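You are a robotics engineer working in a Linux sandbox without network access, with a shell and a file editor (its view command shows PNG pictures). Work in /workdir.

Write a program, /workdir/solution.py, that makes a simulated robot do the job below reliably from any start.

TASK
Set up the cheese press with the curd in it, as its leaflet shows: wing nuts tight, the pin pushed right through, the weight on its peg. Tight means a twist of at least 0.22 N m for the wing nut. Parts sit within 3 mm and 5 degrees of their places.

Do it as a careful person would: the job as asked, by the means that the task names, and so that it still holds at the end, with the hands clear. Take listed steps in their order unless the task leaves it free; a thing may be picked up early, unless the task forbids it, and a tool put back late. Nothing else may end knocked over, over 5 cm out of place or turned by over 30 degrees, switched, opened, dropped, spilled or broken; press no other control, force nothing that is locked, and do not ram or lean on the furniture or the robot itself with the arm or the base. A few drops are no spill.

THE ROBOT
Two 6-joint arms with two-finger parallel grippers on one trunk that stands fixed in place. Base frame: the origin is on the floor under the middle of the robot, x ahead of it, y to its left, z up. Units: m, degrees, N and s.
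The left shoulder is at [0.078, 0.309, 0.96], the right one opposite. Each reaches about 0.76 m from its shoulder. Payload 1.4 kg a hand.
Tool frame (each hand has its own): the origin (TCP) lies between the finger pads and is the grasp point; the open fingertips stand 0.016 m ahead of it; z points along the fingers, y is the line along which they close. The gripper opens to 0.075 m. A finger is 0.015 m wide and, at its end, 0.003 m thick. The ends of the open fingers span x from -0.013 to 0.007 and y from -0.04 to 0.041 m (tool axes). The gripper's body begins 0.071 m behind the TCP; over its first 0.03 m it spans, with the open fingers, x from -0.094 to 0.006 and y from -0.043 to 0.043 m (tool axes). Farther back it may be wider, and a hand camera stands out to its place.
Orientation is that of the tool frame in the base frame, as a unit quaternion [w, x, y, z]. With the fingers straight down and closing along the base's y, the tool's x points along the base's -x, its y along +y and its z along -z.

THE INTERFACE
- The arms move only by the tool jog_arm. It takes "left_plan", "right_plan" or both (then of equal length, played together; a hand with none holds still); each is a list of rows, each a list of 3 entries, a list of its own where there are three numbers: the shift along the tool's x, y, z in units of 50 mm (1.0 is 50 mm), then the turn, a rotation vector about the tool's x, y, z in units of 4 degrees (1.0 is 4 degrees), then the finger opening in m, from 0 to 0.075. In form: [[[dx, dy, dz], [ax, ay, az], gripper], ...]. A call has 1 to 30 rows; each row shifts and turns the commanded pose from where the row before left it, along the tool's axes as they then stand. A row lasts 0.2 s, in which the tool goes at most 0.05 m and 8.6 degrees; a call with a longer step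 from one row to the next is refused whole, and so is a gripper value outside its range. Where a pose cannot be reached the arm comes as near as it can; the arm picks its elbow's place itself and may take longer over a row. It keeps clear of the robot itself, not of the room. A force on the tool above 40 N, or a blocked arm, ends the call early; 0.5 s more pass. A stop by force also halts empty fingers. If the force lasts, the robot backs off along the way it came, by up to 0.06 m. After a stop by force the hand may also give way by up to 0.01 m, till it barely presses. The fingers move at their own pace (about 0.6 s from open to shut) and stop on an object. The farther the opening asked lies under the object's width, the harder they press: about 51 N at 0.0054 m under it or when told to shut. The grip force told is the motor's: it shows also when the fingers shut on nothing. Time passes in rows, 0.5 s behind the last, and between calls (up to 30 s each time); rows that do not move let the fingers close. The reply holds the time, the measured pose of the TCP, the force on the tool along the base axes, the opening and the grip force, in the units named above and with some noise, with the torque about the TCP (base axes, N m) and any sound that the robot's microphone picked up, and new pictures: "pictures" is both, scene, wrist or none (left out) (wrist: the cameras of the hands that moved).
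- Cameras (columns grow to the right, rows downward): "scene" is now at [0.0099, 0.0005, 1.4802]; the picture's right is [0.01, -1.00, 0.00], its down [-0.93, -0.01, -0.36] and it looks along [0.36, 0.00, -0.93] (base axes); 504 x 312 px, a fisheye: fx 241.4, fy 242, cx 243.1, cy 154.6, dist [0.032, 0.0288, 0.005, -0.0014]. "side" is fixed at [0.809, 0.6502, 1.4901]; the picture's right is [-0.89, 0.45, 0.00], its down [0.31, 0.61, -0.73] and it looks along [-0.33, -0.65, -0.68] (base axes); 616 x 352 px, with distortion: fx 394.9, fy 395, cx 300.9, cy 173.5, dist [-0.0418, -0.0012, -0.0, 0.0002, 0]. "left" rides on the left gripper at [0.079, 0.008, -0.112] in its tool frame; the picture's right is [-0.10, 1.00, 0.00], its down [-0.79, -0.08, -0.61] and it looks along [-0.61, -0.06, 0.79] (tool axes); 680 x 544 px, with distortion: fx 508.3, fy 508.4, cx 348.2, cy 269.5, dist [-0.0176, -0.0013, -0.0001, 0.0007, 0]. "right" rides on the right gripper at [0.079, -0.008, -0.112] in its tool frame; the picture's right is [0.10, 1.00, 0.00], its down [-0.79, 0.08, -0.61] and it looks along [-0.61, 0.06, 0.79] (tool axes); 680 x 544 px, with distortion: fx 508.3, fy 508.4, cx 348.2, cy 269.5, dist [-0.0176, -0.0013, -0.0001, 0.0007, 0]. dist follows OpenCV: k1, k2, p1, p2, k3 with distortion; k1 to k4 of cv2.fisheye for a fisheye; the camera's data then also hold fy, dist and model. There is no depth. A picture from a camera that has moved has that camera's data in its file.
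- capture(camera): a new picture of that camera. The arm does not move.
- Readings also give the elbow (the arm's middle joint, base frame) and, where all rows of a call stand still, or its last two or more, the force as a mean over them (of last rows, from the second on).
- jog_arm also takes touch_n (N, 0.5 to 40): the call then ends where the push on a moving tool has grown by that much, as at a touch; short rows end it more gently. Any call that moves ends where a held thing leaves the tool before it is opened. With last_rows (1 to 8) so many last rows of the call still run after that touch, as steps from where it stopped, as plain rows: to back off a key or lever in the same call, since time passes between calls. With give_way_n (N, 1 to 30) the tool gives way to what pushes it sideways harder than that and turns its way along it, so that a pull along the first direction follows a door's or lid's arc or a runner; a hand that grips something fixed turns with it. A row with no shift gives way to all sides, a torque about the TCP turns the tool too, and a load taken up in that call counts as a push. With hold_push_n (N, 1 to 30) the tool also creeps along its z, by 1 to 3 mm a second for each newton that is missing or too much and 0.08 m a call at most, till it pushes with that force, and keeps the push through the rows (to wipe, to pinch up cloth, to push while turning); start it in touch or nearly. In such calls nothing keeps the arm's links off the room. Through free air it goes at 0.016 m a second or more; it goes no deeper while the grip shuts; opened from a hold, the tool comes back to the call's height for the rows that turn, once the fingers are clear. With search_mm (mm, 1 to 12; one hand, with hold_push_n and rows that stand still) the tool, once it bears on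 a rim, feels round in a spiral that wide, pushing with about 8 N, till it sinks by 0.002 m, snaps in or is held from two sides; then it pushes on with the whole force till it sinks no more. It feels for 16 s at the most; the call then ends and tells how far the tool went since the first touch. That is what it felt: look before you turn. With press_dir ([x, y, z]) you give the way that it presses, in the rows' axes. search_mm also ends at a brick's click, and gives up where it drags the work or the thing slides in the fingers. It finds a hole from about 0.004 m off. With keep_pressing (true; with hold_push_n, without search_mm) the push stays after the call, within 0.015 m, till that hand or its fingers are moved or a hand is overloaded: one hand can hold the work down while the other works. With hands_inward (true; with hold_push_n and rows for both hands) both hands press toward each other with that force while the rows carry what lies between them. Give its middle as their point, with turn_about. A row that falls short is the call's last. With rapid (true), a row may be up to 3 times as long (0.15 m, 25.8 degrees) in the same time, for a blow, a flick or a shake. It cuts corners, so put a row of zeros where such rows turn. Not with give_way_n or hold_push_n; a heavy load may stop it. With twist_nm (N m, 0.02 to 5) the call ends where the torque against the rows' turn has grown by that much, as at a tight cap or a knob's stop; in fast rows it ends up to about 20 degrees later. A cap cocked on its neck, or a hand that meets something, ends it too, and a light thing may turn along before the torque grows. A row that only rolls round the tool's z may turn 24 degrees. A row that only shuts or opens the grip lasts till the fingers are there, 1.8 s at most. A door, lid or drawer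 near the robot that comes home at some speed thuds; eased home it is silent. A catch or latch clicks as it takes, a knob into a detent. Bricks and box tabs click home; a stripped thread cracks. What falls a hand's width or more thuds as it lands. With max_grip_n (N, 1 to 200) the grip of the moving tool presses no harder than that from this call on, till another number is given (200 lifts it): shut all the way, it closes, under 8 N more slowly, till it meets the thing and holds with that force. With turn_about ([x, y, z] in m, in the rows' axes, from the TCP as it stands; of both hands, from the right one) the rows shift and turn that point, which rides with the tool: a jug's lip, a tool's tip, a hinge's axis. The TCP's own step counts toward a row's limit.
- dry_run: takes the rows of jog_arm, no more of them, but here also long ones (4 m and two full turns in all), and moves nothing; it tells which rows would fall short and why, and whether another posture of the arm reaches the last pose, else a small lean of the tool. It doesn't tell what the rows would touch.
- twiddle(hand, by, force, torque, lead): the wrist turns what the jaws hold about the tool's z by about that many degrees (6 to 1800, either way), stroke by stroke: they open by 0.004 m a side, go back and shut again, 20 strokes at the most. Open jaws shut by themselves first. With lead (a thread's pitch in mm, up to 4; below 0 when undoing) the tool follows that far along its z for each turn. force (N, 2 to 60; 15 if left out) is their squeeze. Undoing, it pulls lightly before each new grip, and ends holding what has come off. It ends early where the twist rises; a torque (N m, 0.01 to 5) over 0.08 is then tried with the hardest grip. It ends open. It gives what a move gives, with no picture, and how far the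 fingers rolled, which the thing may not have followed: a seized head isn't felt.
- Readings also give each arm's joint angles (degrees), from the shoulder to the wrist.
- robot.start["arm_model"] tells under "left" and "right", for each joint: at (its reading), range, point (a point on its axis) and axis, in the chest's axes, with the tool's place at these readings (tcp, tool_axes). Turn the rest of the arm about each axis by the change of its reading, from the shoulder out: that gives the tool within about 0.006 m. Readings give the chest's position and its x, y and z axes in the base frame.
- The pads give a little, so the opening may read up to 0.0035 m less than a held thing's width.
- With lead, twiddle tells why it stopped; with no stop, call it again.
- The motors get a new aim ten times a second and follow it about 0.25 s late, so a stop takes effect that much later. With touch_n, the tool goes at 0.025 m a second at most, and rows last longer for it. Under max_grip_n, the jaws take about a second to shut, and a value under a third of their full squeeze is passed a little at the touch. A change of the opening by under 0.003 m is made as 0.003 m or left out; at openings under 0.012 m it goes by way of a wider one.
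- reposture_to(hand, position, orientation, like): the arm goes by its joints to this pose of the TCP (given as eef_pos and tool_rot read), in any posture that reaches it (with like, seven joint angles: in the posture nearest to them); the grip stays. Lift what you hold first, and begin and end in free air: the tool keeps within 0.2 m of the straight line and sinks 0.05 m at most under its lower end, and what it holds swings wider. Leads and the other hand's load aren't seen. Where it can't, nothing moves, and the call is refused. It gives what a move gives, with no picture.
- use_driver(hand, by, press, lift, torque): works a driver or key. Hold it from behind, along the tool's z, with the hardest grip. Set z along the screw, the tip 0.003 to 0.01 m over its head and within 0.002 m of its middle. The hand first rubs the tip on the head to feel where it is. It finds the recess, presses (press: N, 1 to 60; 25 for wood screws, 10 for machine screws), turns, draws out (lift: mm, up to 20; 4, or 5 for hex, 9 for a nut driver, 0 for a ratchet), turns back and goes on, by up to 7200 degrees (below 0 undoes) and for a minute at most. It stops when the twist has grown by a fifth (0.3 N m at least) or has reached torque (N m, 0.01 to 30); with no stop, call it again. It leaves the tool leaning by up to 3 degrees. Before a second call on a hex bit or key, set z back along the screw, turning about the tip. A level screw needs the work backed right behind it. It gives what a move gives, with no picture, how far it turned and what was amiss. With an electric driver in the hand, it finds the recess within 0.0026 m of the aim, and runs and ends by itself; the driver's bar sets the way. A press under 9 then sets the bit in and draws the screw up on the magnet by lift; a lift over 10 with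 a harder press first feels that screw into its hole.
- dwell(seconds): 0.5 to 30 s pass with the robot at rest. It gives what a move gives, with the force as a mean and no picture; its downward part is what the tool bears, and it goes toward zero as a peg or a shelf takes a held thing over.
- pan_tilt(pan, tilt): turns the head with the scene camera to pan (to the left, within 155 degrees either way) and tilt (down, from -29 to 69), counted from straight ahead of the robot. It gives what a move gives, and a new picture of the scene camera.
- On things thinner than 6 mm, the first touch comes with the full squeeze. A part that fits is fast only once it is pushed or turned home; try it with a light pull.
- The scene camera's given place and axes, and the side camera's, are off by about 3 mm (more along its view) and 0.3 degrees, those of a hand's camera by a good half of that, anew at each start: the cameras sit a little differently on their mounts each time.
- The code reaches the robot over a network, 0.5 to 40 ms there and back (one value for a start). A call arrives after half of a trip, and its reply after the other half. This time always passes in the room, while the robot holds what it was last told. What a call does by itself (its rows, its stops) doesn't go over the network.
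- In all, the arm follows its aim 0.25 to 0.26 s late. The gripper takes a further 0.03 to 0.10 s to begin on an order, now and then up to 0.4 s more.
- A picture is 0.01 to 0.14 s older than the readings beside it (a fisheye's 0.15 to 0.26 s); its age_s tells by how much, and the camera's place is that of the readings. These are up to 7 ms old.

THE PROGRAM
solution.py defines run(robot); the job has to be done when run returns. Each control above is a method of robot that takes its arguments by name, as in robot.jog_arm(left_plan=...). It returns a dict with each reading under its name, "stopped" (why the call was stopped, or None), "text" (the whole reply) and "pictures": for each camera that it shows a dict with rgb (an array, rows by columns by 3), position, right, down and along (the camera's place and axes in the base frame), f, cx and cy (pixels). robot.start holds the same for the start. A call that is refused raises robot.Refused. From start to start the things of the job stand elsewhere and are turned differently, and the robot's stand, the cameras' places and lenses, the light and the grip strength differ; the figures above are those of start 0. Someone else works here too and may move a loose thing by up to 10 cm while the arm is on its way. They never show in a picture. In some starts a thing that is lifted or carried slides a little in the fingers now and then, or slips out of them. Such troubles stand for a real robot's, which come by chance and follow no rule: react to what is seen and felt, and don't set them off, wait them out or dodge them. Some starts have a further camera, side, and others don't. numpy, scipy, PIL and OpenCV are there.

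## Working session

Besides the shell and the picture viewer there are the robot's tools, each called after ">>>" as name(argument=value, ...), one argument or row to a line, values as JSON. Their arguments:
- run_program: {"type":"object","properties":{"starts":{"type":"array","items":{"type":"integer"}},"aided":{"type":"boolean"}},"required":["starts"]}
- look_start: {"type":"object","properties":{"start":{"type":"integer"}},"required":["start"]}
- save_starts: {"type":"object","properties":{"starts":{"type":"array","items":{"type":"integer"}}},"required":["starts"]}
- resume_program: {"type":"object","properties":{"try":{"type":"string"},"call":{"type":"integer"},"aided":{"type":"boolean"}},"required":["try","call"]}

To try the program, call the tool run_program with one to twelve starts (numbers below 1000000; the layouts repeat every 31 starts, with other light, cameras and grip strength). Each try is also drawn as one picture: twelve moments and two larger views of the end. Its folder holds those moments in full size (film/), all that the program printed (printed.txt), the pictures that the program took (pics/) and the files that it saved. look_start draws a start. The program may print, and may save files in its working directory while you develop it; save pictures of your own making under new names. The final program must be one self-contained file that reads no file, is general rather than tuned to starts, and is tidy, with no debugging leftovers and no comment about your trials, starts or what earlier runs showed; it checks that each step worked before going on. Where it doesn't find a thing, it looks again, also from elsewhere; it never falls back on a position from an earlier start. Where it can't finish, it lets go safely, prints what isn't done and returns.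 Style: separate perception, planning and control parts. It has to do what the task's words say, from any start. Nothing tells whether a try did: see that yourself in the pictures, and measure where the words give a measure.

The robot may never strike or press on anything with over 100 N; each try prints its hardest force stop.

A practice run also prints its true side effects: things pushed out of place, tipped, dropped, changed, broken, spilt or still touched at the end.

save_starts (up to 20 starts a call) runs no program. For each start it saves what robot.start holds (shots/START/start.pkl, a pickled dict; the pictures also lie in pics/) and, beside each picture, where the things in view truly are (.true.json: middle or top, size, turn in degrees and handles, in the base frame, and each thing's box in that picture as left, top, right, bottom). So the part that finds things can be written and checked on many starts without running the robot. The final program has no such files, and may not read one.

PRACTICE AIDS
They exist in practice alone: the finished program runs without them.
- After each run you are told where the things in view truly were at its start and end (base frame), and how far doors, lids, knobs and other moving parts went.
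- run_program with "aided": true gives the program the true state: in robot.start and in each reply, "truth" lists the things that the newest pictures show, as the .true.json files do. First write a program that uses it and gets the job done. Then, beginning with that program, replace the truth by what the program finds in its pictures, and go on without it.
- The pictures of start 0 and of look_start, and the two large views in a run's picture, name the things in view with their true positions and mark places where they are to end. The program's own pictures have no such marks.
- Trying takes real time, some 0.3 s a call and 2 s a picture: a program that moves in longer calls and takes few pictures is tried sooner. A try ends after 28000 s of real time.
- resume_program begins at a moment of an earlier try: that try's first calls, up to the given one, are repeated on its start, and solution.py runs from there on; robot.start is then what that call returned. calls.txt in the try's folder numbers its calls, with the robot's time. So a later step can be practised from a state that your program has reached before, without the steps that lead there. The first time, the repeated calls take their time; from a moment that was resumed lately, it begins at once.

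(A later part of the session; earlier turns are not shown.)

```bash
cd /workdir && export OMP_NUM_THREADS=1 OPENBLAS_NUM_THREADS=1 && cp -r src tmp/src_063 && cat > tmp/e2.py <<'EOF'
import sys; sys.path.insert(0,'dev')
from ed import *
sub('52', '''CURD_TOUCH = ''', '''RAKE = Pinch((0, 0, 0), Y, 0, 0, margin=1)
CURD_TOUCH = ''')
sub('52', '''            if min(take.cost for take, _ in plans) < good_enough:
                return min(plans, key=lambda plan: plan[0].cost)
        raise Trouble(f"no hand can take the {self.kind}")
''', '''            if min(take.cost for take, _ in plans) < good_enough:
                break
        return min(plans, key=lambda plan: plan[0].cost)


class Raking:
    """Shut fingers that press on a part draw it towards the nearer arm."""

    AXES = tool_axes(0, np.arange(20, 70, 5)[:, None] * DEG) @ rotation(Z * np.arange(-90, 91, 30)[:, None] * DEG)
    TIP = np.array([0.002, 0, FINGERTIP])
    HOVER, LENGTH = 0.008, 0.08

    def __init__(self, scene, postures, thing):
        self.hand = min(HANDS, key=lambda hand: norm(scene.limbs[hand].chain.foot - thing.middle()))
        self.thing, self.foot = thing, scene.limbs[self.hand].chain.foot
        self.space, self.others = (Space(scene, self.hand, postures, without, scene.things) for without in ([], [thing]))
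        self.points = carry(thing.pose(), thing.shape.points)

    def better_than(self, take):
        radius = norm((self.thing.middle() - self.foot)[:2])
        return take.cost > np.interp(radius, [0.5, 0.66], [140, 22], left=np.inf)

    def tops(self):
        """Places on the part, spread along its length."""
        spans = np.ptp(self.thing.shape.bounds, axis=0)
        spine = self.thing.shape.middle + np.outer([-0.35, 0, 0.35], np.diag(spans)[np.argmax(spans)])
        for place in carry(self.thing.pose(), spine)[:, :2]:
            away = norm(self.points[:, :2] - place)
            yield np.r_[place, self.points[away < away.min() + 0.004, 2].max()]

    def hindrance(self, top, way):
        """What it costs that the part, trailing behind the fingers, runs into other things."""
        trailing = np.clip(1 - norm(self.points - top) / 0.15, 0, 1)
        swept = self.points + Z * 0.003 + np.outer([0.3, 0.6, 1], trailing)[..., None] * way
        return 200 * np.mean(self.others.distance(swept) < 0)

    def best(self):
        """The take that leaves the fingers just above the part, and the pull from there."""
        options = []
        for top, veer in itertools.product(self.tops(), (0, -0.5, 0.5)):
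            inward = unit((self.foot - top) * [1, 1, 0])
            axes = rotation(align(X, -inward)) @ self.AXES.reshape(-1, 3, 3)
            tools, way = pose_of(axes, top + Z * self.HOVER - axes @ self.TIP), rotation(Z * veer) @ inward * self.LENGTH
            stations = np.stack([tools, shift(way) @ tools, tools @ shift(-Z * BACK), shift(-0.015 * inward) @ tools], axis=1)
            costs = tool_costs(self.space, stations, RAKE.opening) + self.hindrance(top, way) + abs(veer)
            options.append((Take(costs.min(), self.hand, RAKE, inverse(self.thing.pose()) @ tools[np.argmin(costs)]), way))
        take, way = min(options, key=lambda option: option[0].cost)
        if take.cost == np.inf:
            raise Trouble(f"the {self.thing.kind} is out of reach")
        return take, way
''')
sub('90', '''            if hands.pick(thing, take):
                if goal.exact:
''', '''            raking = Raking(scene, hands.parked(), thing)
            if raking.better_than(take):
                hands.rake(thing, *raking.best())
            elif not take.hand:
                raise Trouble(f"no hand can take the {seat.kind}")
            elif hands.pick(thing, take):
                if goal.exact:
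''')
sub('80', '''        last = shift(way) @ arm.tool()
        path = arm.line(arm.tool(), last, 0.008)
        extras = [arm.exerting(joints, 5 * unit(way), arm.chain.tool(joints)[:3, 3]) for joints in path]
        self.rig.send({arm: arm.glide_rows(path, extras) + arm.still(1)}, may_stop=True)
        base.assume(levelled(shift((arm.tool() - last)[:3, 3]) @ after), LEVEL)
        self.let_go(arm)
''', '''        last = shift(way) @ arm.tool()
        self.rig.haul(arm, arm.tool(), last, 5 * unit(way))
        base.assume(levelled(shift((arm.tool() - last)[:3, 3]) @ after), LEVEL)
        self.let_go(arm)

    def rake(self, thing, take, way):
        """Draws a part nearer by its top, unless it is no longer where it was."""
        arm = self.arms[take.hand]
        if self.reach_for(arm, thing, take):
            first = shift(-Z * Raking.HOVER) @ arm.tool()
            self.rig.haul(arm, arm.tool(), first, -1.5 * Z)
            self.rig.haul(arm, first, shift(way) @ first, unit(way) - 2.5 * Z, 0.005)
            self.rig.relax(arm)
            self.rig.advance(arm, Z * BACK)
            thing.assume(shift(way / 2) @ thing.pose(), FREE)
''')
sub('70', '''    def advance(self, arm, vector, step=0.005):''', '''    def haul(self, arm, first, last, force, step=0.008):
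        """A straight move that keeps up a force."""
        path = arm.line(first, last, step)
        extras = [arm.exerting(joints, force, arm.chain.tool(joints)[:3, 3]) for joints in path]
        self.send({arm: arm.glide_rows(path, extras) + arm.still(1)}, may_stop=True)

    def advance(self, arm, vector, step=0.005):''')
EOF
python tmp/e2.py; python - <<'EOF'
s=open('dev/harness.py').read()
s=s.replace("trace(Mover, 'plan', lambda s, r, g: f'plan","trace(Mover, 'plan', lambda s, r, g: 'plan NONE' if not r[0].hand else f'plan")
s+='''trace(Raking, 'best', lambda s, r: f'rake {s.thing.kind} {s.hand} cost {r[0].cost:.1f} at {carry(r[0].take, s.TIP) / MM} way {r[1] / MM} q {s.space.chain.solve(s.thing.pose() @ r[0].take) / DEG} tilt {angle_between((s.thing.pose() @ r[0].take)[:3, 2], -Z)/DEG:.0f}')
trace(Rig, 'haul', lambda s, r, arm, a, b, *k: f'    haul miss {(arm.tool() - b)[:3, 3] / MM} tip {carry(arm.tool(), Z * FINGERTIP) / MM}')
'''
open('dev/harness.py','w').write(s)
EOF
cat > dev/x_lever.py <<'EOF'
def run(robot):
    job, label, extra = begin(robot); steps = job.steps()[:3]; Job.TRIES = 2; h, sc = job.hands, job.scene
    while job.done < len(steps) and job.attempt(*steps[job.done]):
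        job.done += 1; checkpoint(f'{job.done}{steps[job.done - 1][0].split()[-1]}')
    def step():
        goal = goal_of(seat_of('lever'), sc.all('base')[0].pose() @ seat_of('bridge').pose)
        for _ in range(5):
            t = job.find('lever', np.zeros(3)); take, g = Mover(sc, h.parked(), t).plan(goal); R = Raking(sc, h.parked(), t)
            if R.better_than(take): h.rake(t, *R.best()); continue
            if g.exact: return say('DIRECT')
            if h.pick(t, take): h.put_down(h.arms[take.hand], g)
    say('END', job.attempt('lever', step), job.mishaps)
EOF
./build.sh dev/harness.py dev/x_lever.py; cat > tmp/t9.py <<'EOF'
import sys; sys.path[:0] = ['/workdir/dev', '/workdir/tmp']
from hlib import *
import hlib, glob
hlib.say = lambda *a: hlib._print(*a)
for p in sys.argv[1:]:
    o = undump(glob.glob(p)[-1]); 
    if isinstance(o[0], Job): job = o[0]; sc = job.scene
    else: sc = o[0]
    post = {h: Posture(sc.limbs[h], Hands.PARK, 0, WIDE_OPEN) for h in HANDS}
    t, = sc.all('lever'); hlib._print(p, t.middle() / MM); Raking(sc, post, t).best()
EOF
python tmp/t9.py 'runs/062_start29/ck_*3reach.pkl' runs/062_start29/v026.pkl 'runs/052_start90/ck_*3reach.pkl' 'runs/052_start70/ck_*3reach.pkl'
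```

```text
runs/062_start29/ck_*3reach.pkl [ 727.6 -278.   763.8]
rake lever right cost 4.4 at [80.1  3.5 30.3] way [-75.1  27.5   0. ] q [ 13.4  71.1  65.9 -10.5  93.7 -86.9] tilt 55
runs/062_start29/v026.pkl [ 796.8 -284.2  745.6]Traceback (most recent call last):
  File "/workdir/tmp/t9.py", line 10, in <module>
    t, = sc.all('lever'); hlib._print(p, t.middle() / MM); Raking(sc, post, t).best()
                                                           ~~~~~~~~~~~~~~~~~~~~~~~~^^
  File "/workdir/dev/hlib.py", line 3484, in g
    r = f(self, *a, **k); s = show(self, r, *a, **k)
  File "/workdir/dev/hlib.py", line 2175, in best
    raise Trouble(f"the {self.thing.kind} is out of reach")
hlib.Trouble: the lever is out of reach <best>
```

```bash
cd /workdir && export OMP_NUM_THREADS=1 OPENBLAS_NUM_THREADS=1 && python tmp/t9.py runs/062_start122/v038.pkl 'runs/052_start90/ck_*3reach.pkl' 'runs/052_start70/ck_*3reach.pkl' 2>&1 | tail -8
```

```text
runs/062_start122/v038.pkl [ 750.1 -281.1  747. ]
rake lever right cost 4.8 at [80.5 15.  19. ] way [-74.9  28.    0. ] q [  3.5  76.1  63.7 -18.3  85.8  87.8] tilt 60
runs/052_start90/ck_*3reach.pkl [ 691.8 -304.   747. ]
rake lever right cost 36.1 at [80.5 15.  19. ] way [-74.3  29.7   0. ] q [ 2.7 66.8 60.1 14.  87.3 56.8] tilt 40
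runs/052_start70/ck_*3reach.pkl [ 645.  -176.7  758.9]
rake lever right cost 0.7 at [-80.5  -0.   30. ] way [-77.7  19.    0. ] q [15.1 58.5 63.2 39.3 89.7  0.4] tilt 20
```

>>> resume_program(
  try="062_start29",
  call=141,
)

```text
start 29: the program ran to its end; ended at 734 s after 191 calls; force stops 1, the hardest at 40 N; side effects: none; picture: runs/065_start29/film.png
truly, at the start (base frame, m): cheese press base middle [0.509, -0.081, 0.817], turned -154.0 degrees; whey dish middle [0.678, 0.372, 0.757], turned -4.0 degrees; cheese mould middle [0.602, 0.136, 0.776], turned -128.0 degrees; cheese curd middle [0.54, 0.23, 0.77], turned 95.0 degrees; round follower middle [0.504, 0.116, 0.763], turned 111.0 degrees; press pillar middle [0.689, 0.106, 0.796], turned -127.0 degrees; press pillar middle [0.396, 0.427, 0.753], turned -1.0 degrees; press bridge middle [0.597, -0.459, 0.78], turned 96.0 degrees; press plunger middle [0.482, 0.395, 0.749], turned 173.0 degrees; press lever middle [0.729, -0.277, 0.764], turned 84.0 degrees; pivot pin middle [0.391, -0.316, 0.753], turned -124.0 degrees; iron weight middle [0.461, -0.47, 0.764], turned -90.0 degrees; wing nut middle [0.504, -0.258, 0.752], turned -107.0 degrees; wing nut middle [0.506, -0.381, 0.759], turned -90.0 degrees; lever board middle [0.551, -0.399, 0.745], turned -90.0 degrees; curd board middle [0.545, 0.23, 0.753], turned -90.0 degrees
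truly, at the end (base frame, m): cheese press base middle [0.397, -0.064, 0.817], turned -89.0 degrees; whey dish middle [0.678, 0.372, 0.757], turned -4.0 degrees; cheese mould middle [0.602, 0.136, 0.776], turned -128.0 degrees; cheese curd middle [0.54, 0.23, 0.77], turned 95.0 degrees; round follower middle [0.499, 0.121, 0.763], turned 102.0 degrees; press pillar middle [0.689, 0.106, 0.796], turned -127.0 degrees; press pillar middle [0.396, 0.427, 0.753], turned -1.0 degrees; press bridge middle [0.583, -0.445, 0.78], turned 103.0 degrees; press plunger middle [0.482, 0.395, 0.749], turned 173.0 degrees; press lever middle [0.453, -0.592, 0.759], turned 166.0 degrees; pivot pin middle [0.356, -0.328, 0.748], turned -174.0 degrees; iron weight middle [0.448, -0.471, 0.764], turned -83.0 degrees; wing nut middle [0.503, -0.251, 0.752], turned -113.0 degrees; lever board middle [0.533, -0.39, 0.745], turned -84.0 degrees; curd board middle [0.545, 0.23, 0.753], turned -90.0 degrees
resume /workdir/runs/062_start29/ck_290.8_3reach.pkl 290.8 off 0.3 mm
END True 1
```

```bash
cd /workdir && cat runs/065_start29/log.txt | sed 's/  */ /g' | cut -c1-190 | head -70
```

```text
298 anchor right moved [1. 0.2 1.9] lag [ 0.1 1.4 -2. ] [ 0.1 1.1 -1.2]
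298 inspect lever True at [ 728.5 -278.7 763.2] yaw 83.4 tilt 18.7
298 plan lever right pinch 39 cost 48.6 tilt 56 -> stage
298 rake lever right cost 4.7 at [80.1 3.8 30.3] way [-75.1 27.5 0. ] q [ 13.3 71.4 65.5 -10.4 93.7 -86.9] tilt 55
333 v1 catch lever 0.64 moved [-1.3 0.4 0. ]
336 stroke 28 miss [0.8 0.3 4.3]
336 v2 catch lever 0.68 moved [ 0.3 0.2 -0.3]
338 stroke 28 miss [ 0.2 2.4 -0.7]
338 v3 catch lever 0.59 moved [-1.6 -1.9 0.6]
342 stroke 28 miss [2.5 0.1 0.3]
342 v4 catch lever 0.59 moved [-0.1 -0.6 -0. ]
345 stroke 0 miss [-0.1 -1.5 0.3]
345 v5 catch lever 0.65 moved [ 2.4 6.6 -2.6]
350 stroke 28 miss [-2.3 0.2 1.9]
350 v6 catch lever 0.60 moved [-2.2 -5.6 2.3]
353 stroke 28 miss [ 0.6 -1.6 0.1]
353 v7 catch lever 0.62 moved [0.3 0.8 0.1]
356 stroke 0 miss [0.7 2.3 0.9]
356 v8 catch lever 0.61 moved [ 0.4 0.6 -0.5]
356 reach True miss [-1.5 -1.6 -0.9]
358 haul miss [ 0.3 0. -0.2] tip [ 736.2 -194.5 765.5]
362 haul miss [ -8.7 -6.6 -22.7] tip [ 651.5 -173.9 742.2]
378 anchor right moved [2. 0.1 2.6] lag [ 0.1 1. -2.3] [ 0.1 0.5 -1. ]
378 v9 catch lever 0.85 moved [0.2 9. 0. ]
378 inspect lever True at [ 733.8 -275.2 746.5] yaw 88.2 tilt 89.3
378 plan NONE
378 rake lever right cost 9.9 at [80.4 15. 19.2] way [-75.3 27.1 0. ] q [ 3.9 72.9 65.3 -11.7 85.9 87.3] tilt 55
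414 v10 catch lever 0.72 moved [ 0.7 0.8 -0.7]
417 stroke 28 miss [ 0.7 -4.6 -1.5]
417 v11 catch lever 0.72 moved [ 1.2 0.9 -0.8]
419 stroke 28 miss [-0.1 0.6 1.1]
419 v12 catch lever 0.72 moved [-0.8 -0. 0.1]
422 stroke 0 miss [0.4 0.7 3.6]
430 settle [-2. -0.3 0.4]
430 v13 catch lever 0.62 moved [-0.6 -1.2 0.3]
430 reach True miss [ 1.2 -0.3 -1.2]
432 haul miss [ 3.2 -0.2 2. ] tip [ 738.5 -195.6 754.8]
436 haul miss [ -6.9 -2.8 -10.5] tip [ 652.7 -171.2 741.8]
444 anchor right moved [0. 0.9 0.2] lag [ 0.7 1.6 -1.3] [ 0.5 1.6 -1.2]
451 inspect lever True at [ 711.8 -269.2 747. ] yaw 92.6 tilt 90.0
451 plan lever right pinch 18 cost 28.8 tilt 45 -> stage
451 rake lever right cost 10.8 at [ 80.5 -15. 19. ] way [-75.7 25.9 0. ] q [ 14.6 68.3 65.7 2.5 93.2 -86.3] tilt 45
457 v14 catch lever 0.72 moved [-0.2 -1.4 -0.3]
460 stroke 28 miss [1.8 1.5 1.5]
460 v15 catch lever 0.69 moved [-0.2 2.7 -0.3]
463 stroke 28 miss [-1.4 -0.5 0.5]
463 v16 catch lever 0.68 moved [-0.5 -0.9 0.3]
466 stroke 0 miss [-0.1 0.6 -1.5]
466 v17 catch lever 0.69 moved [ 0.1 0.5 -0.1]
466 reach True miss [ 0.2 1.3 -0.3]
468 haul miss [-0.5 0.1 -6.6] tip [ 706.6 -185.8 744.8]
472 haul miss [-5.5 -7. -9.6] tip [ 625.7 -167.2 741.6]
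486 anchor right moved [ 0.3 -0.1 0.1] lag [-0.4 0.2 -1.2] [-0.5 0.2 -1.3]
486 v18 catch lever 0.42 moved [-0.1 0.7 0.1]
486 inspect lever True at [ 699.3 -267.8 763.2] yaw 81.0 tilt 91.8
486 plan lever right pinch 60 cost 17.0 tilt 54 -> stage
498 v19 catch lever 0.69 moved [ 1.5 -2.3 -3. ]
501 stroke 28 miss [ 4.3 -4.1 2.8]
501 v20 catch lever 0.77 moved [ 15.5 2.1 -12.2]
504 stroke 28 miss [-1.6 0.2 0.7]
504 v21 catch lever 0.80 moved [ 0.2 -0.3 -0.1]
506 stroke 0 miss [ 8.1 -3.5 16.6]
506 v22 catch lever 0.74 moved [ 4.6 -0.7 -0.1]
511 stroke 28 miss [-0.3 -0.9 1.3]
511 v23 catch lever 0.66 moved [0.9 0.9 0.7]
513 stroke 0 miss [ 7.7 -2. 14.7]
513 v24 catch lever 0.73 moved [ 7.8 -0.7 -3. ]
518 stroke 28 miss [ 0.2 -0.2 2.9]
518 v25 catch lever 0.71 moved [1.8 0.7 0.7]
520 stroke 0 miss [ 8.3 -1.2 14.3]
```

View /workdir/runs/065_start29/film.png

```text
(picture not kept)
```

```bash
cd /workdir && tail -n +71 runs/065_start29/log.txt | grep -v 'stroke 28' | sed 's/  */ /g' | cut -c1-190 | head -50; S=420 python dev/hv.py 065_start29 8:w 9:w 13:w 17:w 18:w 21:w >/dev/null
```

```text
520 v26 catch lever 0.48 moved [ 0.2 -3. 4.7]
526 v27 catch lever 0.77 moved [ 8.6 2.7 -5.2]
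529 v28 catch lever 0.77 moved [-0.5 -0.1 -0. ]
531 stroke 0 miss [ 7. 0.6 11. ]
531 v29 catch lever 0.74 moved [4. 0. 0.7]
536 v30 catch lever 0.78 moved [ 0.6 0. -0.4]
538 stroke 0 miss [ 6.4 -2.6 9.4]
538 v31 catch lever 0.76 moved [10.7 1.6 -0.9]
543 v32 catch lever 0.80 moved [0.2 0.1 0.1]
543 NOTE jog_arm stopped in row 7 (right hand): the force on the tool passed its limit at 40 N (the readings are from after the stop)
546 anchor right moved [ 0.1 0.1 -0.1] lag [ 0.6 4.5 -7.1] [ 0.5 4.5 -7.2]
546 !! While lever: a move was stopped: stopped in row 7 (right hand): the force on the tool passed its limit at 40 N (the readings are from after the stop); the commanded pose is now the me
556 inspect base True at [396.1 -64.9 817.6] yaw -89.0 tilt 0.0
567 v33 catch lever 0.83 moved [-2. 0.5 2.2]
567 inspect lever True at [ 755.5 -266.3 746.5] yaw 97.3 tilt 91.2
567 plan lever right pinch 40 cost 37.7 tilt 46 -> stage
567 rake lever right cost 5.8 at [-80.5 -15. 18.7] way [-67.6 42.8 0. ] q [ 1.1 78.5 58. -15. 94.1 -87.5] tilt 60
577 v34 catch lever 0.80 moved [ 2.2 -0.7 -1. ]
579 v35 catch lever 0.81 moved [ 1. 0.2 -0.5]
582 stroke 0 miss [-0.3 0.5 3.4]
584 settle [-0.1 -0.6 0.6]
584 v36 catch lever 0.77 moved [-1.4 -0.6 0.3]
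584 reach True miss [-0.3 -1.2 0.1]
586 haul miss [ 0.6 -0.2 1.7] tip [ 768.1 -345.4 755.6]
590 haul miss [ 0.5 -3.3 -7.9] tip [ 700.5 -305.7 745.8]
604 inspect lever True at [ 772.2 -264.8 745.7] yaw 96.9 tilt 88.3
604 plan NONE
604 rake lever right cost 8.8 at [-0. 15.1 19.4] way [-72. 34.8 0. ] q [ -1.9 80.2 54.5 -13.2 85.9 87.6] tilt 60
636 v37 catch lever 0.88 moved [ 1. 0.8 -0.3]
639 v38 catch lever 0.85 moved [ 0.1 0. -0.1]
642 stroke 0 miss [0.4 0.4 1.8]
642 v39 catch lever 0.78 moved [-0.6 -0.1 -0.2]
646 v40 catch lever 0.85 moved [-1.5 -0.1 -0.5]
648 v41 catch lever 0.83 moved [0.8 0.1 0.3]
651 v42 catch lever 0.86 moved [0.6 0.1 0.3]
654 stroke 0 miss [-0.5 -1.1 0.8]
654 v43 catch lever 0.80 moved [-0.7 -0.1 -0.3]
654 reach True miss [-1.2 1.1 -0.3]
655 haul miss [-0.1 -0.1 1.7] tip [ 772.4 -267.4 754.9]
659 haul miss [ 0.9 -1.3 1.6] tip [ 701.5 -233.7 754.9]
674 inspect lever True at [ 701.3 -241.6 745.8] yaw 109.3 tilt 90.2
674 plan lever right pinch 18 cost 25.0 tilt 45 -> stage
680 v44 catch lever 0.81 moved [ 1.2 0.1 -1.1]
683 v45 catch lever 0.74 moved [ 2. 1.2 -0.1]
685 v46 catch lever 0.74 moved [ 0.1 -0.3 -0.2]
688 stroke 0 miss [ 0.8 -0.2 3.5]
695 settle [-0. 0. 0.7]
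695 v47 catch lever 0.74 moved [ 1.5 -1.2 0. ]
700 v48 catch lever 0.77 moved [-0.1 1.4 0.2]
702 v49 catch lever 0.74 moved [-0.4 -0.4 0. ]
```

View /workdir/tmp/a.png

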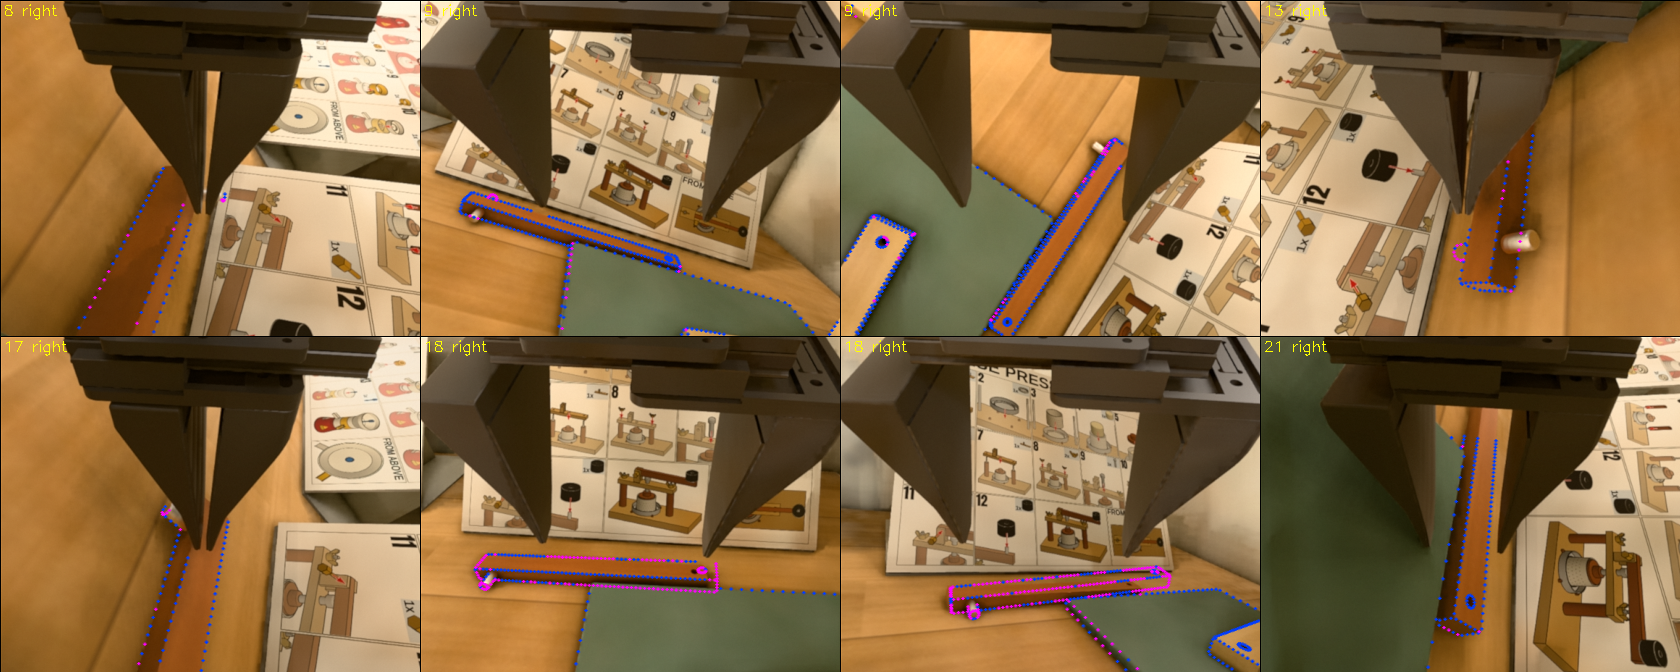

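```bash
cd /workdir && export OMP_NUM_THREADS=1 OPENBLAS_NUM_THREADS=1 && cat > tmp/t10.py <<'EOF'
import sys; sys.path[:0] = ['/workdir/dev', '/workdir/tmp']
from hlib import *
import hlib, glob, re
P = hlib._print
for f in sorted(glob.glob('runs/05[258]_start*/log.txt') + glob.glob('runs/06[25]_start*/log.txt')):
    L = open(f).read().split('\n')
    for a, b in zip(L, L[1:]):
        if 'inspect lever True' in b and (m := re.search(r'v(\d+) catch lever', a)):
            try: sc, views, (t,), _, _ = undump(f.replace('log.txt', 'v%03d.pkl' % int(m[1])))
            except Exception as e: continue
            out = []
            for ax in (0 * X, X, Y, Z):
                pose = t.pose() @ turn(ax * np.pi, Z * 11 * MM)
                ms = matches_of(views, [Thing('lever', pose, LOCATED)], sc.besides(t), 3)
                out.append((support(ms) - 0.5) * (extent(ms) + 8) + 5 * pose[2, 2])
            P(f[5:-8], m[1], b.split('at')[1], np.array(out) - out[0], 'boards', ['%.2f/%d' % (sc.fit(x, views), extent(matches_of(views, [x], sc.things, 3))) for x in sc.all('board')])
P(sc.all('board')[0].error.spread * 1000)
EOF
python tmp/t10.py; grep -n "^FREE\|^LEVEL\|^LOCATED" src/*.py; grep -n "def support" -B1 -A14 src/22_view.py
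```

```text
052_start69 337  [ 642.  -375.9  769.3] yaw 77.0 tilt 0.3 [  0.  -10.2 -16.9 -12.3] boards ['0.00/0', '0.84/107']
052_start83 329  [439.7  20.8 765.9] yaw -165.5 tilt 14.2 [  0.   -9.9 -12.6  -6.6] boards ['0.86/114', '0.63/17']
055_start107 390  [ 664.8 -276.4  771.1] yaw -68.6 tilt 0.7 [  0.  -13.  -12.2 -19.4] boards ['0.54/65', '0.63/17']
055_start81 461  [ 666.7 -345.7  769.1] yaw -118.4 tilt 0.0 [  0.  -18.9 -25.7 -24.9] boards ['0.59/48', '0.00/0']
055_start82 343  [ 721.  -398.8  772.5] yaw 125.2 tilt 2.2 [  0.   -6.5 -23.  -18.3] boards ['0.00/0', '0.40/46']
055_start88 369  [ 612.1 -363.5  765.5] yaw 83.9 tilt 10.8 [  0.  -14.3 -15.  -22.7] boards ['0.00/0', '0.56/34']
058_start122 343  [ 757.6 -280.   747. ] yaw 84.7 tilt 88.9 [  0.  -15.4 -23.4 -24.6] boards ['0.00/0', '0.82/60']
058_start142 372  [ 644.6 -596.   769.5] yaw 99.7 tilt 0.1 [  0.  -14.2 -33.6 -33.1] boards ['0.00/0', '0.64/42']
062_start122 38  [ 750.1 -281.1  747. ] yaw 87.6 tilt 90.0 [  0.  -14.1 -27.4 -26.3] boards ['0.00/0', '0.66/48']
062_start60 30  [ 744.  -281.3  759. ] yaw 83.2 tilt 0.0 [  0.  -11.4  -1.3  -3.5] boards ['0.68/80', '0.00/0']
065_start29 9  [ 733.8 -275.2  746.5] yaw 88.2 tilt 89.3 [  0.    5.2 -18.6 -24.6] boards ['0.83/68', '0.00/0']
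065_start29 18  [ 699.3 -267.8  763.2] yaw 81.0 tilt 91.8 [  0.   -2.7  -5.9 -15. ] boards ['0.73/63', '0.00/0']
065_start29 33  [ 755.5 -266.3  746.5] yaw 97.3 tilt 91.2 [  0.   -8.  -24.9 -34.5] boards ['0.18/47', '0.00/0']
065_start29 53  [ 451.3 -590.3  759.5] yaw 165.5 tilt 0.7 [  0.  -19.9 -31.  -29.5] boards ['0.27/47', '0.00/0']
[ 5.   5.   0.1  0.3  0.3 87.3]
src/24_search.py:85:FREE, LEVEL = spread_of(4, 8), spread_of([5, 5, 0.05], [0.02, 0.02, 5])
src/24_search.py:86:LOCATED = spread_of([3, 3, 1.2], [1.5, 1.5, 4])
src/52_moves.py:78:LEVELLING_PINCHES = peg_pinches(0) + [Pinch((x, 0, 13), Y, 14, 7, 1.5) for x in (55, 78)]
221-
222:    def supported(self, moved):
223-        return np.max(self.clear * np.exp(-0.5 * ((self.offsets - moved[..., None]) / 1.3) ** 2), axis=-1) @ self.weights
224-
225-
226-def extent(matches):
227-    return sum(match.weights.sum() for match in matches)
228-
229-
230:def support(matches):
231-    """The share of the edges that the pictures bear out."""
232-    return sum(match.supported(np.zeros(1)) for match in matches) / (extent(matches) + 8)
233-
234-
235-def matches_of(views, seen, things, reach):
236-    matches = [Match(view, thing, things, reach) for view in views for thing in seen]
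237-    return [match for match in matches if match.weights.sum() >= 6]
238-
239-
240-def adjust(views, seen, free, things=(), reaches=(8, 4, 3)):
241-    """Changes the free errors till the edges of the seen things lie on those in the views."""
242-    errors = Errors(free)
243-    stiffness = errors.spreads() ** -2
244-    for reach in reaches:
```

```bash
cd /workdir && python - <<'EOF'
import glob,re,collections
n=collections.Counter(); big=[]
for f in sorted(glob.glob('runs/05[258]_start*/log.txt')):
    L=open(f).read().split('\n')
    for i,(a,b) in enumerate(zip(L,L[1:])):
        if (m:=re.search(r'inspect (\w+) True',b)):
            n[m[1]]+=1
            if (k:=re.search(r'v(\d+) catch '+m[1]+r' ([\d.]+)',a)) and a.split()[0]==b.split()[0] and float(k[2])<0.55:
                nx=next((x for x in L[i+2:] if 'catch '+m[1] in x),'')
                print(f[5:-8],k[1],m[1],k[2],'->',' '.join(nx.split()[4:]))
    st=False
    for l in L:
        if ' plan ' in l or ' drag ' in l: st=True; tot=0
        if ' reach ' in l or '!!' in l: st=False
        if st and (k:=re.search(r'v(\d+) catch (\w+) ([\d.]+) moved \[(.*)\]',l)):
            d=sum(float(x)**2 for x in k[4].split())**.5
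            if d>9: big.append(f'{f[5:-8]} {k[1]} {k[2]} {k[3]} {d:.0f}')
print(n); print(len(big),*big,sep=' | ')
EOF
```

```text
Counter({'base': 142, 'nut': 77, 'pillar': 64, 'lever': 58, 'dish': 49, 'pin': 43, 'curd': 35, 'bridge': 35, 'mould': 30, 'follower': 30, 'plunger': 27, 'weight': 26})
14 | 052_start63 1 base 0.63 9 | 052_start65 117 bridge 0.85 30 | 052_start66 107 bridge 0.85 30 | 052_start70 379 lever 0.72 25 | 052_start83 27 curd 0.10 10 | 052_start83 334 lever 0.51 14 | 052_start83 337 lever 0.50 9 | 052_start83 338 lever 0.46 14 | 055_start104 124 nut 0.14 14 | 055_start82 344 lever 0.84 13 | 055_start89 44 mould 0.64 9 | 055_start89 123 curd 0.52 13 | 058_start115 383 lever 0.85 14 | 058_start122 342 lever 0.81 32
```

```bash
cd /workdir && export OMP_NUM_THREADS=1 OPENBLAS_NUM_THREADS=1 && cat > tmp/e3.py <<'EOF'
import sys; sys.path.insert(0,'dev')
from ed import *
s=open('src/26_scene.py').read()
s=s[:s.index('    def locate(')]+'''    def locate(self, thing, views, radius):
        """Looks for a thing within a radius of where it was, and tells its fit; a board may have been shoved, too."""
        self.things.remove(thing)
        self.follow(views, [])
        for board in self.all("board"):
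            if support(matches := matches_of(views, [board], self.things, 3)) < 0.3 and extent(matches) > 30:
                self.catch(board, views)
        cells = self.cells(Search.CELL)
        search = Search(self, self.sheets(views), cells[norm(cells - thing.middle()[:2]) < radius])
        found, fit = max(search.best_of(thing.kind, [thing.pose()]), search.find(thing.kind), key=lambda f: f[1])
        self.things.append(thing)
        if fit <= 0.4:
            return 0
        thing.assume(found.pose(), found.error.spread / 2)
        fit = max(fit, self.catch(thing, views))
        thing.assume(self.right_way_round(thing, views), LEVEL if thing.kind in FLAT else LOCATED)
        return fit

    def right_way_round(self, thing, views):
        """Of the poses with much the same outline as a thing's own, the one whose details show best."""
        def evidence(pose):
            matches = matches_of(views, [Thing(thing.kind, pose, LOCATED)], self.besides(thing), 3)
            return (support(matches) - 0.5) * (extent(matches) + 8) + 5 * pose[2, 2]

        middle = thing.shape.solids[0].corners.mean(axis=0)
        flipped = [thing.pose() @ turn(axis * np.pi, middle) for axis in FLIPS.get(thing.kind, ())]
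        return max([thing.pose(), *flipped], key=evidence)
'''
open('src/26_scene.py','w').write(s)
sub('10', '''EITHER_END = ("curd", "pillar", "weight")
''', '''EITHER_END = ("curd", "pillar", "weight")
FLIPS = {"mould": [X], "lever": [X, Y, Z]}
''')
sub('80', '''        return any(self.scene.locate(thing, views, radius) for views in self.looks(thing, radius))
''', '''        return any(self.scene.locate(thing, views, radius) > least
                   for views, least in zip(self.looks(thing, radius), (0.55, 0.4)))
''')
sub('80', '''        """Looks at a thing in front of the hand; False if it is no longer there."""
        views = [self.rig.look(arm.hand)]
        if thing.parent:
            self.scene.catch(*self.scene.all("base"), views, self.scene.press())
        return self.scene.catch(thing, views) > 0.33
''', '''        """Looks at a thing in front of the hand; False if it is no longer there."""
        views, before = [self.rig.look(arm.hand)], thing.middle()
        if thing.parent:
            self.scene.catch(*self.scene.all("base"), views, self.scene.press())
        return self.scene.catch(thing, views) > 0.33 and (bool(thing.parent) or norm(thing.middle() - before) < 0.016)
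''')
EOF
python tmp/e3.py; ./build.sh dev/harness.py dev/x_lever.py; grep -n "locate\|mouth_found" src/*.py dev/dry.py dev/harness.py | cut -c1-150; python -c "
import sys; sys.path.insert(0,'dev')
from lib import *
for k in FLIPS: print(k, SHAPES[k].solids[0].corners.mean(axis=0)/MM, SHAPES[k].middle/MM)"; sed -i 's/np.interp(radius, \[0.5, 0.66\], \[140, 22\]/np.interp(radius, [0.5, 0.67], [140, 25]/; s/HOVER, LENGTH = 0.008, 0.08/HOVER, LENGTH = 0.008, 0.06/' src/52_moves.py; ./build.sh dev/harness.py dev/x_lever.py
```

```text
src/26_scene.py:234:    def locate(self, thing, views, radius):
src/80_hands.py:98:        return any(self.scene.locate(thing, views, radius) > least
dev/dry.py:12:    G['Scene'].follow = lambda *a, **k: None; G['matches_of'] = lambda *a: []; G['Scene'].review = lambda *a: None; G['Scene'].catch = G
mould [-2.40192481e-15  1.86816374e-15  2.60000000e+01] [-0.48672456  0.         26.        ]
lever [-3.46944695e-15  0.00000000e+00  1.10000000e+01] [ 0.  0. 19.]
```

```bash
cd /workdir && export OMP_NUM_THREADS=1 OPENBLAS_NUM_THREADS=1 && cat > tmp/e4.py <<'EOF'
import sys; sys.path.insert(0,'dev')
from ed import *
sub('80', '''        views, before = [self.rig.look(arm.hand)], thing.middle()
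''', '''        views = [self.rig.look(arm.hand)]
''')
sub('80', ''' > 0.33 and (bool(thing.parent) or norm(thing.middle() - before) < 0.016)''', ' > 0.33')
sub('80', '''        if not self.scene.held(other_than(arm.hand)):
            self.park(self.partner(arm))
        arm.opening = take.pinch.opening
        self.move(arm, arm.reaching(tool() @ shift(-Z * BACK)), [thing])
        if not self.track(arm, thing):
''', '''        def there():
            return self.track(arm, thing) and (thing.parent or norm(thing.middle() - planned) < 0.016)

        if not self.scene.held(other_than(arm.hand)):
            self.park(self.partner(arm))
        arm.opening, planned = take.pinch.opening, thing.middle()
        self.move(arm, arm.reaching(tool() @ shift(-Z * BACK)), [thing])
        if not there():
''')
sub('80', '''            if not self.track(arm, thing):
                return False
            if miss(stroke''', '''            if not there():
                return False
            if miss(stroke''')
EOF
python tmp/e4.py; ./build.sh dev/harness.py dev/x_lever.py; sed -n 12p dev/dry.py | cut -c150-500
```

```text
 = lambda *a: 1; G['Scene'].locate = lambda *a: True; S['last'] = ''
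```

>>> resume_program(
  try="062_start29",
  call=141,
)

```text
start 29: the program ran to its end; ended at 676 s after 130 calls; force stops 0; side effects: none; picture: runs/066_start29/film.png
truly, at the start (base frame, m): cheese press base middle [0.509, -0.081, 0.817], turned -154.0 degrees; whey dish middle [0.678, 0.372, 0.757], turned -4.0 degrees; cheese mould middle [0.602, 0.136, 0.776], turned -128.0 degrees; cheese curd middle [0.54, 0.23, 0.77], turned 95.0 degrees; round follower middle [0.504, 0.116, 0.763], turned 111.0 degrees; press pillar middle [0.689, 0.106, 0.796], turned -127.0 degrees; press pillar middle [0.396, 0.427, 0.753], turned -1.0 degrees; press bridge middle [0.597, -0.459, 0.78], turned 96.0 degrees; press plunger middle [0.482, 0.395, 0.749], turned 173.0 degrees; press lever middle [0.729, -0.277, 0.764], turned 84.0 degrees; pivot pin middle [0.391, -0.316, 0.753], turned -124.0 degrees; iron weight middle [0.461, -0.47, 0.764], turned -90.0 degrees; wing nut middle [0.504, -0.258, 0.752], turned -107.0 degrees; wing nut middle [0.506, -0.381, 0.759], turned -90.0 degrees; lever board middle [0.551, -0.399, 0.745], turned -90.0 degrees; curd board middle [0.545, 0.23, 0.753], turned -90.0 degrees
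truly, at the end (base frame, m): cheese press base middle [0.397, -0.064, 0.817], turned -89.0 degrees; whey dish middle [0.678, 0.372, 0.757], turned -4.0 degrees; cheese mould middle [0.602, 0.136, 0.776], turned -128.0 degrees; cheese curd middle [0.54, 0.23, 0.77], turned 95.0 degrees; round follower middle [0.499, 0.121, 0.763], turned 102.0 degrees; press pillar middle [0.689, 0.106, 0.796], turned -127.0 degrees; press pillar middle [0.396, 0.427, 0.753], turned -1.0 degrees; press bridge middle [0.597, -0.459, 0.78], turned 96.0 degrees; press plunger middle [0.482, 0.395, 0.749], turned 173.0 degrees; press lever middle [0.73, -0.266, 0.747], turned 98.0 degrees; pivot pin middle [0.391, -0.316, 0.753], turned -124.0 degrees; lever board middle [0.551, -0.399, 0.745], turned -90.0 degrees; cheese press leaflet middle [0.882, -0.313, 0.873], turned -90.0 degrees; curd board middle [0.545, 0.23, 0.753], turned -90.0 degrees; separator leaflet middle [0.924, 0.185, 0.873], turned -90.0 degrees
resume /workdir/runs/062_start29/ck_290.8_3reach.pkl 290.8 off 0.3 mm
END True 0
```

```bash
cd /workdir; cat runs/066_start29/log.txt | grep -v 'stroke 28\|catch' | sed 's/  */ /g' | cut -c1-170 | head -50
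```

```text
297 inspect lever True at [ 728.5 -278.5 763.3] yaw 83.4 tilt 18.1
297 plan lever right pinch 40 cost 48.3 tilt 57 -> stage
297 rake lever right cost 3.7 at [80.1 3.7 30.3] way [-56.3 20.6 0. ] q [ 13.4 71.4 65.5 -10.4 93.7 -86.9] tilt 55
340 stroke 0 miss [0.8 0.6 0.3]
340 reach True miss [-1.4 -0.7 1.2]
343 haul miss [ 0.2 0.2 -0.1] tip [ 736.5 -195.6 764.8]
346 haul miss [ -9.3 -6.5 -22.3] tip [ 670.1 -182. 741.8]
361 inspect lever True at [ 754.1 -282.6 747. ] yaw 86.9 tilt 90.0
361 plan NONE
361 rake lever right cost 2.7 at [80.5 15. 19. ] way [-56.1 21.2 0. ] q [ 12.7 77.8 59.3 -15.6 93.9 -87.3] tilt 60
400 stroke 0 miss [ 2.2 -0.8 2.3]
409 settle [ 0.9 0.1 -2.7]
418 stroke 0 miss [ 1. 2.5 -0. ]
426 stroke 0 miss [ 0. -0. 1.2]
426 reach True miss [-0.4 -1.5 0.4]
428 haul miss [-0.9 0.4 2.6] tip [ 754.2 -198. 755.7]
431 haul miss [ 1.8 -2.1 2.6] tip [ 700.8 -179.4 755.7]
441 inspect lever True at [ 728.8 -268.3 746.4] yaw 97.9 tilt 89.5
441 plan NONE
441 rake lever right cost 7.1 at [80.4 15. 19.1] way [-56.7 19.6 0. ] q [ 14.4 70.8 60.7 5. 93.1 -86.3] tilt 45
482 stroke 0 miss [ 0.2 0.4 -1.3]
489 stroke 0 miss [ 1.5 -0.1 -0.4]
496 stroke 0 miss [-0.8 -3.1 1.1]
504 settle [ 0.9 0.5 -0.9]
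504 reach True miss [-0.9 0.3 2.1]
506 haul miss [2. 1.6 3.8] tip [ 720.5 -182.2 754.1]
510 haul miss [-2.7 -3.9 -8.9] tip [ 658.9 -168.4 741.1]
521 anchor right moved [0.7 0.6 0.5] lag [-0.2 -1.4 1.3] [-0.3 -1.3 1.2]
525 inspect lever True at [ 728.8 -268.1 747. ] yaw 97.8 tilt 90.0
525 plan NONE
525 rake lever right cost 6.9 at [80.5 15. 19. ] way [-56.7 19.5 0. ] q [ 14.4 70.8 60.6 5.2 93.1 -86.3] tilt 45
565 stroke 0 miss [-0.1 -0.3 3.4]
573 settle [3.8 0.1 9.1]
580 stroke 0 miss [ 0.6 -1.6 3.9]
588 settle [2.2 1.2 6.2]
595 stroke 0 miss [0.3 1.6 3.5]
603 settle [0.3 0.2 1.4]
603 reach True miss [-0.1 -1.6 -0.6]
605 haul miss [ 1.4 -0.1 1.4] tip [ 719.4 -184.9 754.6]
609 haul miss [ -6.2 -2.9 -11.2] tip [ 654.7 -168.3 741.5]
620 anchor right moved [6.6 0.2 2.5] lag [-0.4 0.8 -2.1] [-0.4 0.1 -0.6]
622 inspect lever True at [ 727.9 -267.6 747. ] yaw 98.3 tilt 90.0
622 plan NONE
622 rake lever right cost 7.1 at [80.5 15. 19. ] way [-56.7 19.5 0. ] q [ 14.5 70.3 61.4 4.7 93.1 -86.3] tilt 45
668 stroke 0 miss [-0.4 0. -0.2]
668 reach True miss [-0.8 -0. 0.4]
669 haul miss [0.2 0.1 3.5] tip [ 716.9 -184. 754.9]
672 haul miss [-3.4 -6. -9.7] tip [ 656.3 -170.8 741.4]
676 END True 0
```

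```bash
cd /workdir && export OMP_NUM_THREADS=1 OPENBLAS_NUM_THREADS=1 && cat > tmp/e5.py <<'EOF'
import sys; sys.path.insert(0,'dev')
from ed import *
s=open('src/52_moves.py').read()
a,b=s.index('class Raking:'),s.index('def thread_left(')
s=s[:a]+'''class Raking:
    """Shut fingers press on a part that lies far off. They draw it lengthwise out from behind things, and then nearer."""

    AXES = tool_axes(0, np.arange(20, 70, 5)[:, None] * DEG) @ rotation(Z * np.arange(-90, 91, 30)[:, None] * DEG)
    TIP = np.array([0.002, 0, FINGERTIP])
    HOVER, PULL = 0.008, 0.08

    def __init__(self, scene, postures, thing):
        self.hand = min(HANDS, key=lambda hand: norm(scene.limbs[hand].chain.foot - thing.middle()))
        self.thing, self.foot = thing, scene.limbs[self.hand].chain.foot
        self.space, self.others = (Space(scene, self.hand, postures, without, scene.things) for without in ([], [thing]))
        spans = np.ptp(thing.shape.bounds, axis=0)
        self.points = carry(thing.pose(), thing.shape.points)
        self.length = spin(thing.pose(), np.diag(spans)[np.argmax(spans)]) * [1, 1, 0]

    def inward(self, point):
        return (self.foot - point) * [1, 1, 0]

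    def better_than(self, take):
        return take.cost > np.interp(norm(self.inward(self.thing.middle())), [0.5, 0.67], [140, 25], left=np.inf)

    def tops(self):
        """Places on the part, spread along its length."""
        for place in (self.points.mean(axis=0) + np.outer([-0.35, 0, 0.35], self.length))[:, :2]:
            away = norm(self.points[:, :2] - place)
            yield np.r_[place, self.points[away < away.min() + 0.004, 2].max()]

    def outcome(self, top, slide, pull):
        """What it costs that the part, trailing behind the fingers, runs into things or stays far off."""
        arm, shares = (top - self.thing.middle()) * [1, 1, 0], np.linspace(0.2, 1, 5)[:, None, None]
        trailing = pull + np.cross(np.cross(arm, pull), self.points - top) / (arm @ arm + self.length @ self.length / 12)
        swept = self.points + Z * 0.003 + np.vstack([shares * (slide + 0 * trailing), slide + shares * trailing])
        blocked = np.logical_or.accumulate(self.others.distance(swept).min(axis=1) < GRAZE)
        return 60 * blocked.mean() + 15 * norm(slide) + 100 * norm(self.inward(swept[-1].mean(axis=0)))

    def best(self):
        """The take that leaves the fingers just above the part, and the shifts from there."""
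        options = []
        for top, share in itertools.product(self.tops(), np.linspace(-0.6, 0.6, 7)):
            inward, slide = unit(self.inward(top)), self.length * share
            axes, pull = rotation(align(X, -inward)) @ self.AXES.reshape(-1, 3, 3), unit(self.inward(top + slide)) * self.PULL
            tools = pose_of(axes, top + Z * self.HOVER - axes @ self.TIP)
            costs = self.outcome(top, slide, pull) + np.maximum(*(
                tool_costs(self.space, np.stack([first, second, shift(-0.015 * inward) @ first], axis=1), RAKE.opening)
                for first, second in ((tools, tools @ shift(-Z * BACK)), (shift(slide) @ tools, shift(slide + pull) @ tools))))
            options.append((Take(costs.min(), self.hand, RAKE, inverse(self.thing.pose()) @ tools[np.argmin(costs)]), [slide, pull]))
        take, shifts = min(options, key=lambda option: option[0].cost)
        if take.cost == np.inf:
            raise Trouble(f"the {self.thing.kind} is out of reach")
        return take, shifts


'''+s[b:]
open('src/52_moves.py','w').write(s)
sub('80','''    def rake(self, thing, take, way):''','''    def rake(self, thing, take, shifts):''')
sub('80','''            first = shift(-Z * Raking.HOVER) @ arm.tool()
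            self.rig.haul(arm, arm.tool(), first, -1.5 * Z)
            self.rig.haul(arm, first, shift(way) @ first, unit(way) - 2.5 * Z, 0.005)
''','''            stops = shift(np.cumsum([0 * Z, -Z * Raking.HOVER, *shifts], axis=0)) @ arm.tool()
            for first, last in zip(stops, stops[1:]):
                self.rig.haul(arm, first, last, -2.2 * Z, 0.005)
''')
sub('80','shift(way / 2) @ thing.pose(), FREE','shift(shifts[0] + shifts[1] / 2) @ thing.pose(), FREE')
EOF
python tmp/e5.py; sed -i 's|way {r\[1\] / MM} q|way {np.ravel(r[1]) / MM} q|' dev/harness.py; sed -i 's/range(5)/range(7)/' dev/x_lever.py; ./build.sh dev/harness.py dev/x_lever.py; time python tmp/t9.py 'runs/062_start29/ck_*3reach.pkl' runs/062_start122/v038.pkl $(ls runs/066_start29/v*.pkl | tail -1) 'runs/052_start90/ck_*3reach.pkl' 'runs/052_start70/ck_*3reach.pkl' 'runs/058_start122/ck_*13plunger.pkl' runs/058_start122/v343.pkl 2>&1 | tail -14
```

```text
runs/062_start29/ck_*3reach.pkl [ 727.6 -278.   763.8]
rake lever right cost 66.1 at [ 4.5  5.6 30.9] way [ 15.9 137.   -0.  -77.8 -18.7   0. ] q [ -2.7  66.8  74.2 -14.6  85.9  87.1] tilt 55
runs/062_start122/v038.pkl [ 750.1 -281.1  747. ]
rake lever right cost 70.6 at [85.6 15.  12.6] way [  3.8  91.9  -0.  -76.9 -21.9   0. ] q [  3.9  74.9  66.4 -19.7  85.8  87.8] tilt 60
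runs/066_start29/v032.pkl [ 727.3 -267.   746.1]
rake lever right cost 62.2 at [ 4.8 15.  12.8] way [-17.6 136.8  -0.  -77.2 -20.9   0. ] q [-1.  69.1 64.2 -1.8 86.7 57.3] tilt 50
runs/052_start90/ck_*3reach.pkl [ 691.8 -304.   747. ]
rake lever right cost 78.5 at [85.6 15.  12.6] way [  3.6 138.    0.  -75.6 -26.3   0. ] q [ 12.7  61.6  78.6  -4.2  93.6 -86.2] tilt 45
runs/052_start70/ck_*3reach.pkl [ 645.  -176.7  758.9]
rake lever right cost 72.2 at [ 5.1 -0.1 30. ] way [-136.7   18.9   -0.   -76.4  -23.8    0. ] q [ 16.4  61.   66.3  18.8  92.3 -55.9] tilt 35
runs/058_start122/ck_*13plunger.pkl [ 733.7 -277.   763.7]
rake lever right cost 66.6 at [ 4.4  5.7 30.9] way [ 10.3  91.4  -0.  -78.8 -13.8   0. ] q [ -2.7  69.6  80.7 -33.7  85.4  87.9] tilt 65
runs/058_start122/v343.pkl [ 757.6 -280.   747. ]
rake lever right cost 70.6 at [85.5 15.  12.9] way [  4.2  45.8  -0.  -78.2 -16.9   0. ] q [  3.9  77.7  60.7 -16.9  85.9  87.9] tilt 60
real	0m5.300s
user	0m4.992s
sys	0m0.153s
```

>>> resume_program(
  try="062_start29",
  call=141,
)

```text
start 29: the program ran to its end; ended at 825 s after 160 calls; force stops 0; side effects: none; picture: runs/067_start29/film.png
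truly, at the start (base frame, m): cheese press base middle [0.509, -0.081, 0.817], turned -154.0 degrees; whey dish middle [0.678, 0.372, 0.757], turned -4.0 degrees; cheese mould middle [0.602, 0.136, 0.776], turned -128.0 degrees; cheese curd middle [0.54, 0.23, 0.77], turned 95.0 degrees; round follower middle [0.504, 0.116, 0.763], turned 111.0 degrees; press pillar middle [0.689, 0.106, 0.796], turned -127.0 degrees; press pillar middle [0.396, 0.427, 0.753], turned -1.0 degrees; press bridge middle [0.597, -0.459, 0.78], turned 96.0 degrees; press plunger middle [0.482, 0.395, 0.749], turned 173.0 degrees; press lever middle [0.729, -0.277, 0.764], turned 84.0 degrees; pivot pin middle [0.391, -0.316, 0.753], turned -124.0 degrees; iron weight middle [0.461, -0.47, 0.764], turned -90.0 degrees; wing nut middle [0.504, -0.258, 0.752], turned -107.0 degrees; wing nut middle [0.506, -0.381, 0.759], turned -90.0 degrees; lever board middle [0.551, -0.399, 0.745], turned -90.0 degrees; curd board middle [0.545, 0.23, 0.753], turned -90.0 degrees
truly, at the end (base frame, m): cheese press base middle [0.397, -0.064, 0.817], turned -89.0 degrees; whey dish middle [0.678, 0.372, 0.757], turned -4.0 degrees; cheese mould middle [0.602, 0.136, 0.776], turned -128.0 degrees; cheese curd middle [0.54, 0.23, 0.77], turned 95.0 degrees; round follower middle [0.499, 0.121, 0.763], turned 102.0 degrees; press pillar middle [0.689, 0.106, 0.796], turned -127.0 degrees; press pillar middle [0.396, 0.427, 0.753], turned -1.0 degrees; press bridge middle [0.597, -0.459, 0.78], turned 96.0 degrees; press plunger middle [0.482, 0.395, 0.749], turned 173.0 degrees; press lever middle [0.622, -0.133, 0.747], turned 134.0 degrees; pivot pin middle [0.391, -0.316, 0.753], turned -124.0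 degrees; wing nut middle [0.504, -0.258, 0.752], turned -107.0 degrees; lever board middle [0.551, -0.399, 0.745], turned -90.0 degrees; cheese press leaflet middle [0.882, -0.313, 0.873], turned -90.0 degrees; curd board middle [0.545, 0.23, 0.753], turned -90.0 degrees
resume /workdir/runs/062_start29/ck_290.8_3reach.pkl 290.8 off 0.3 mm
END True 0
```

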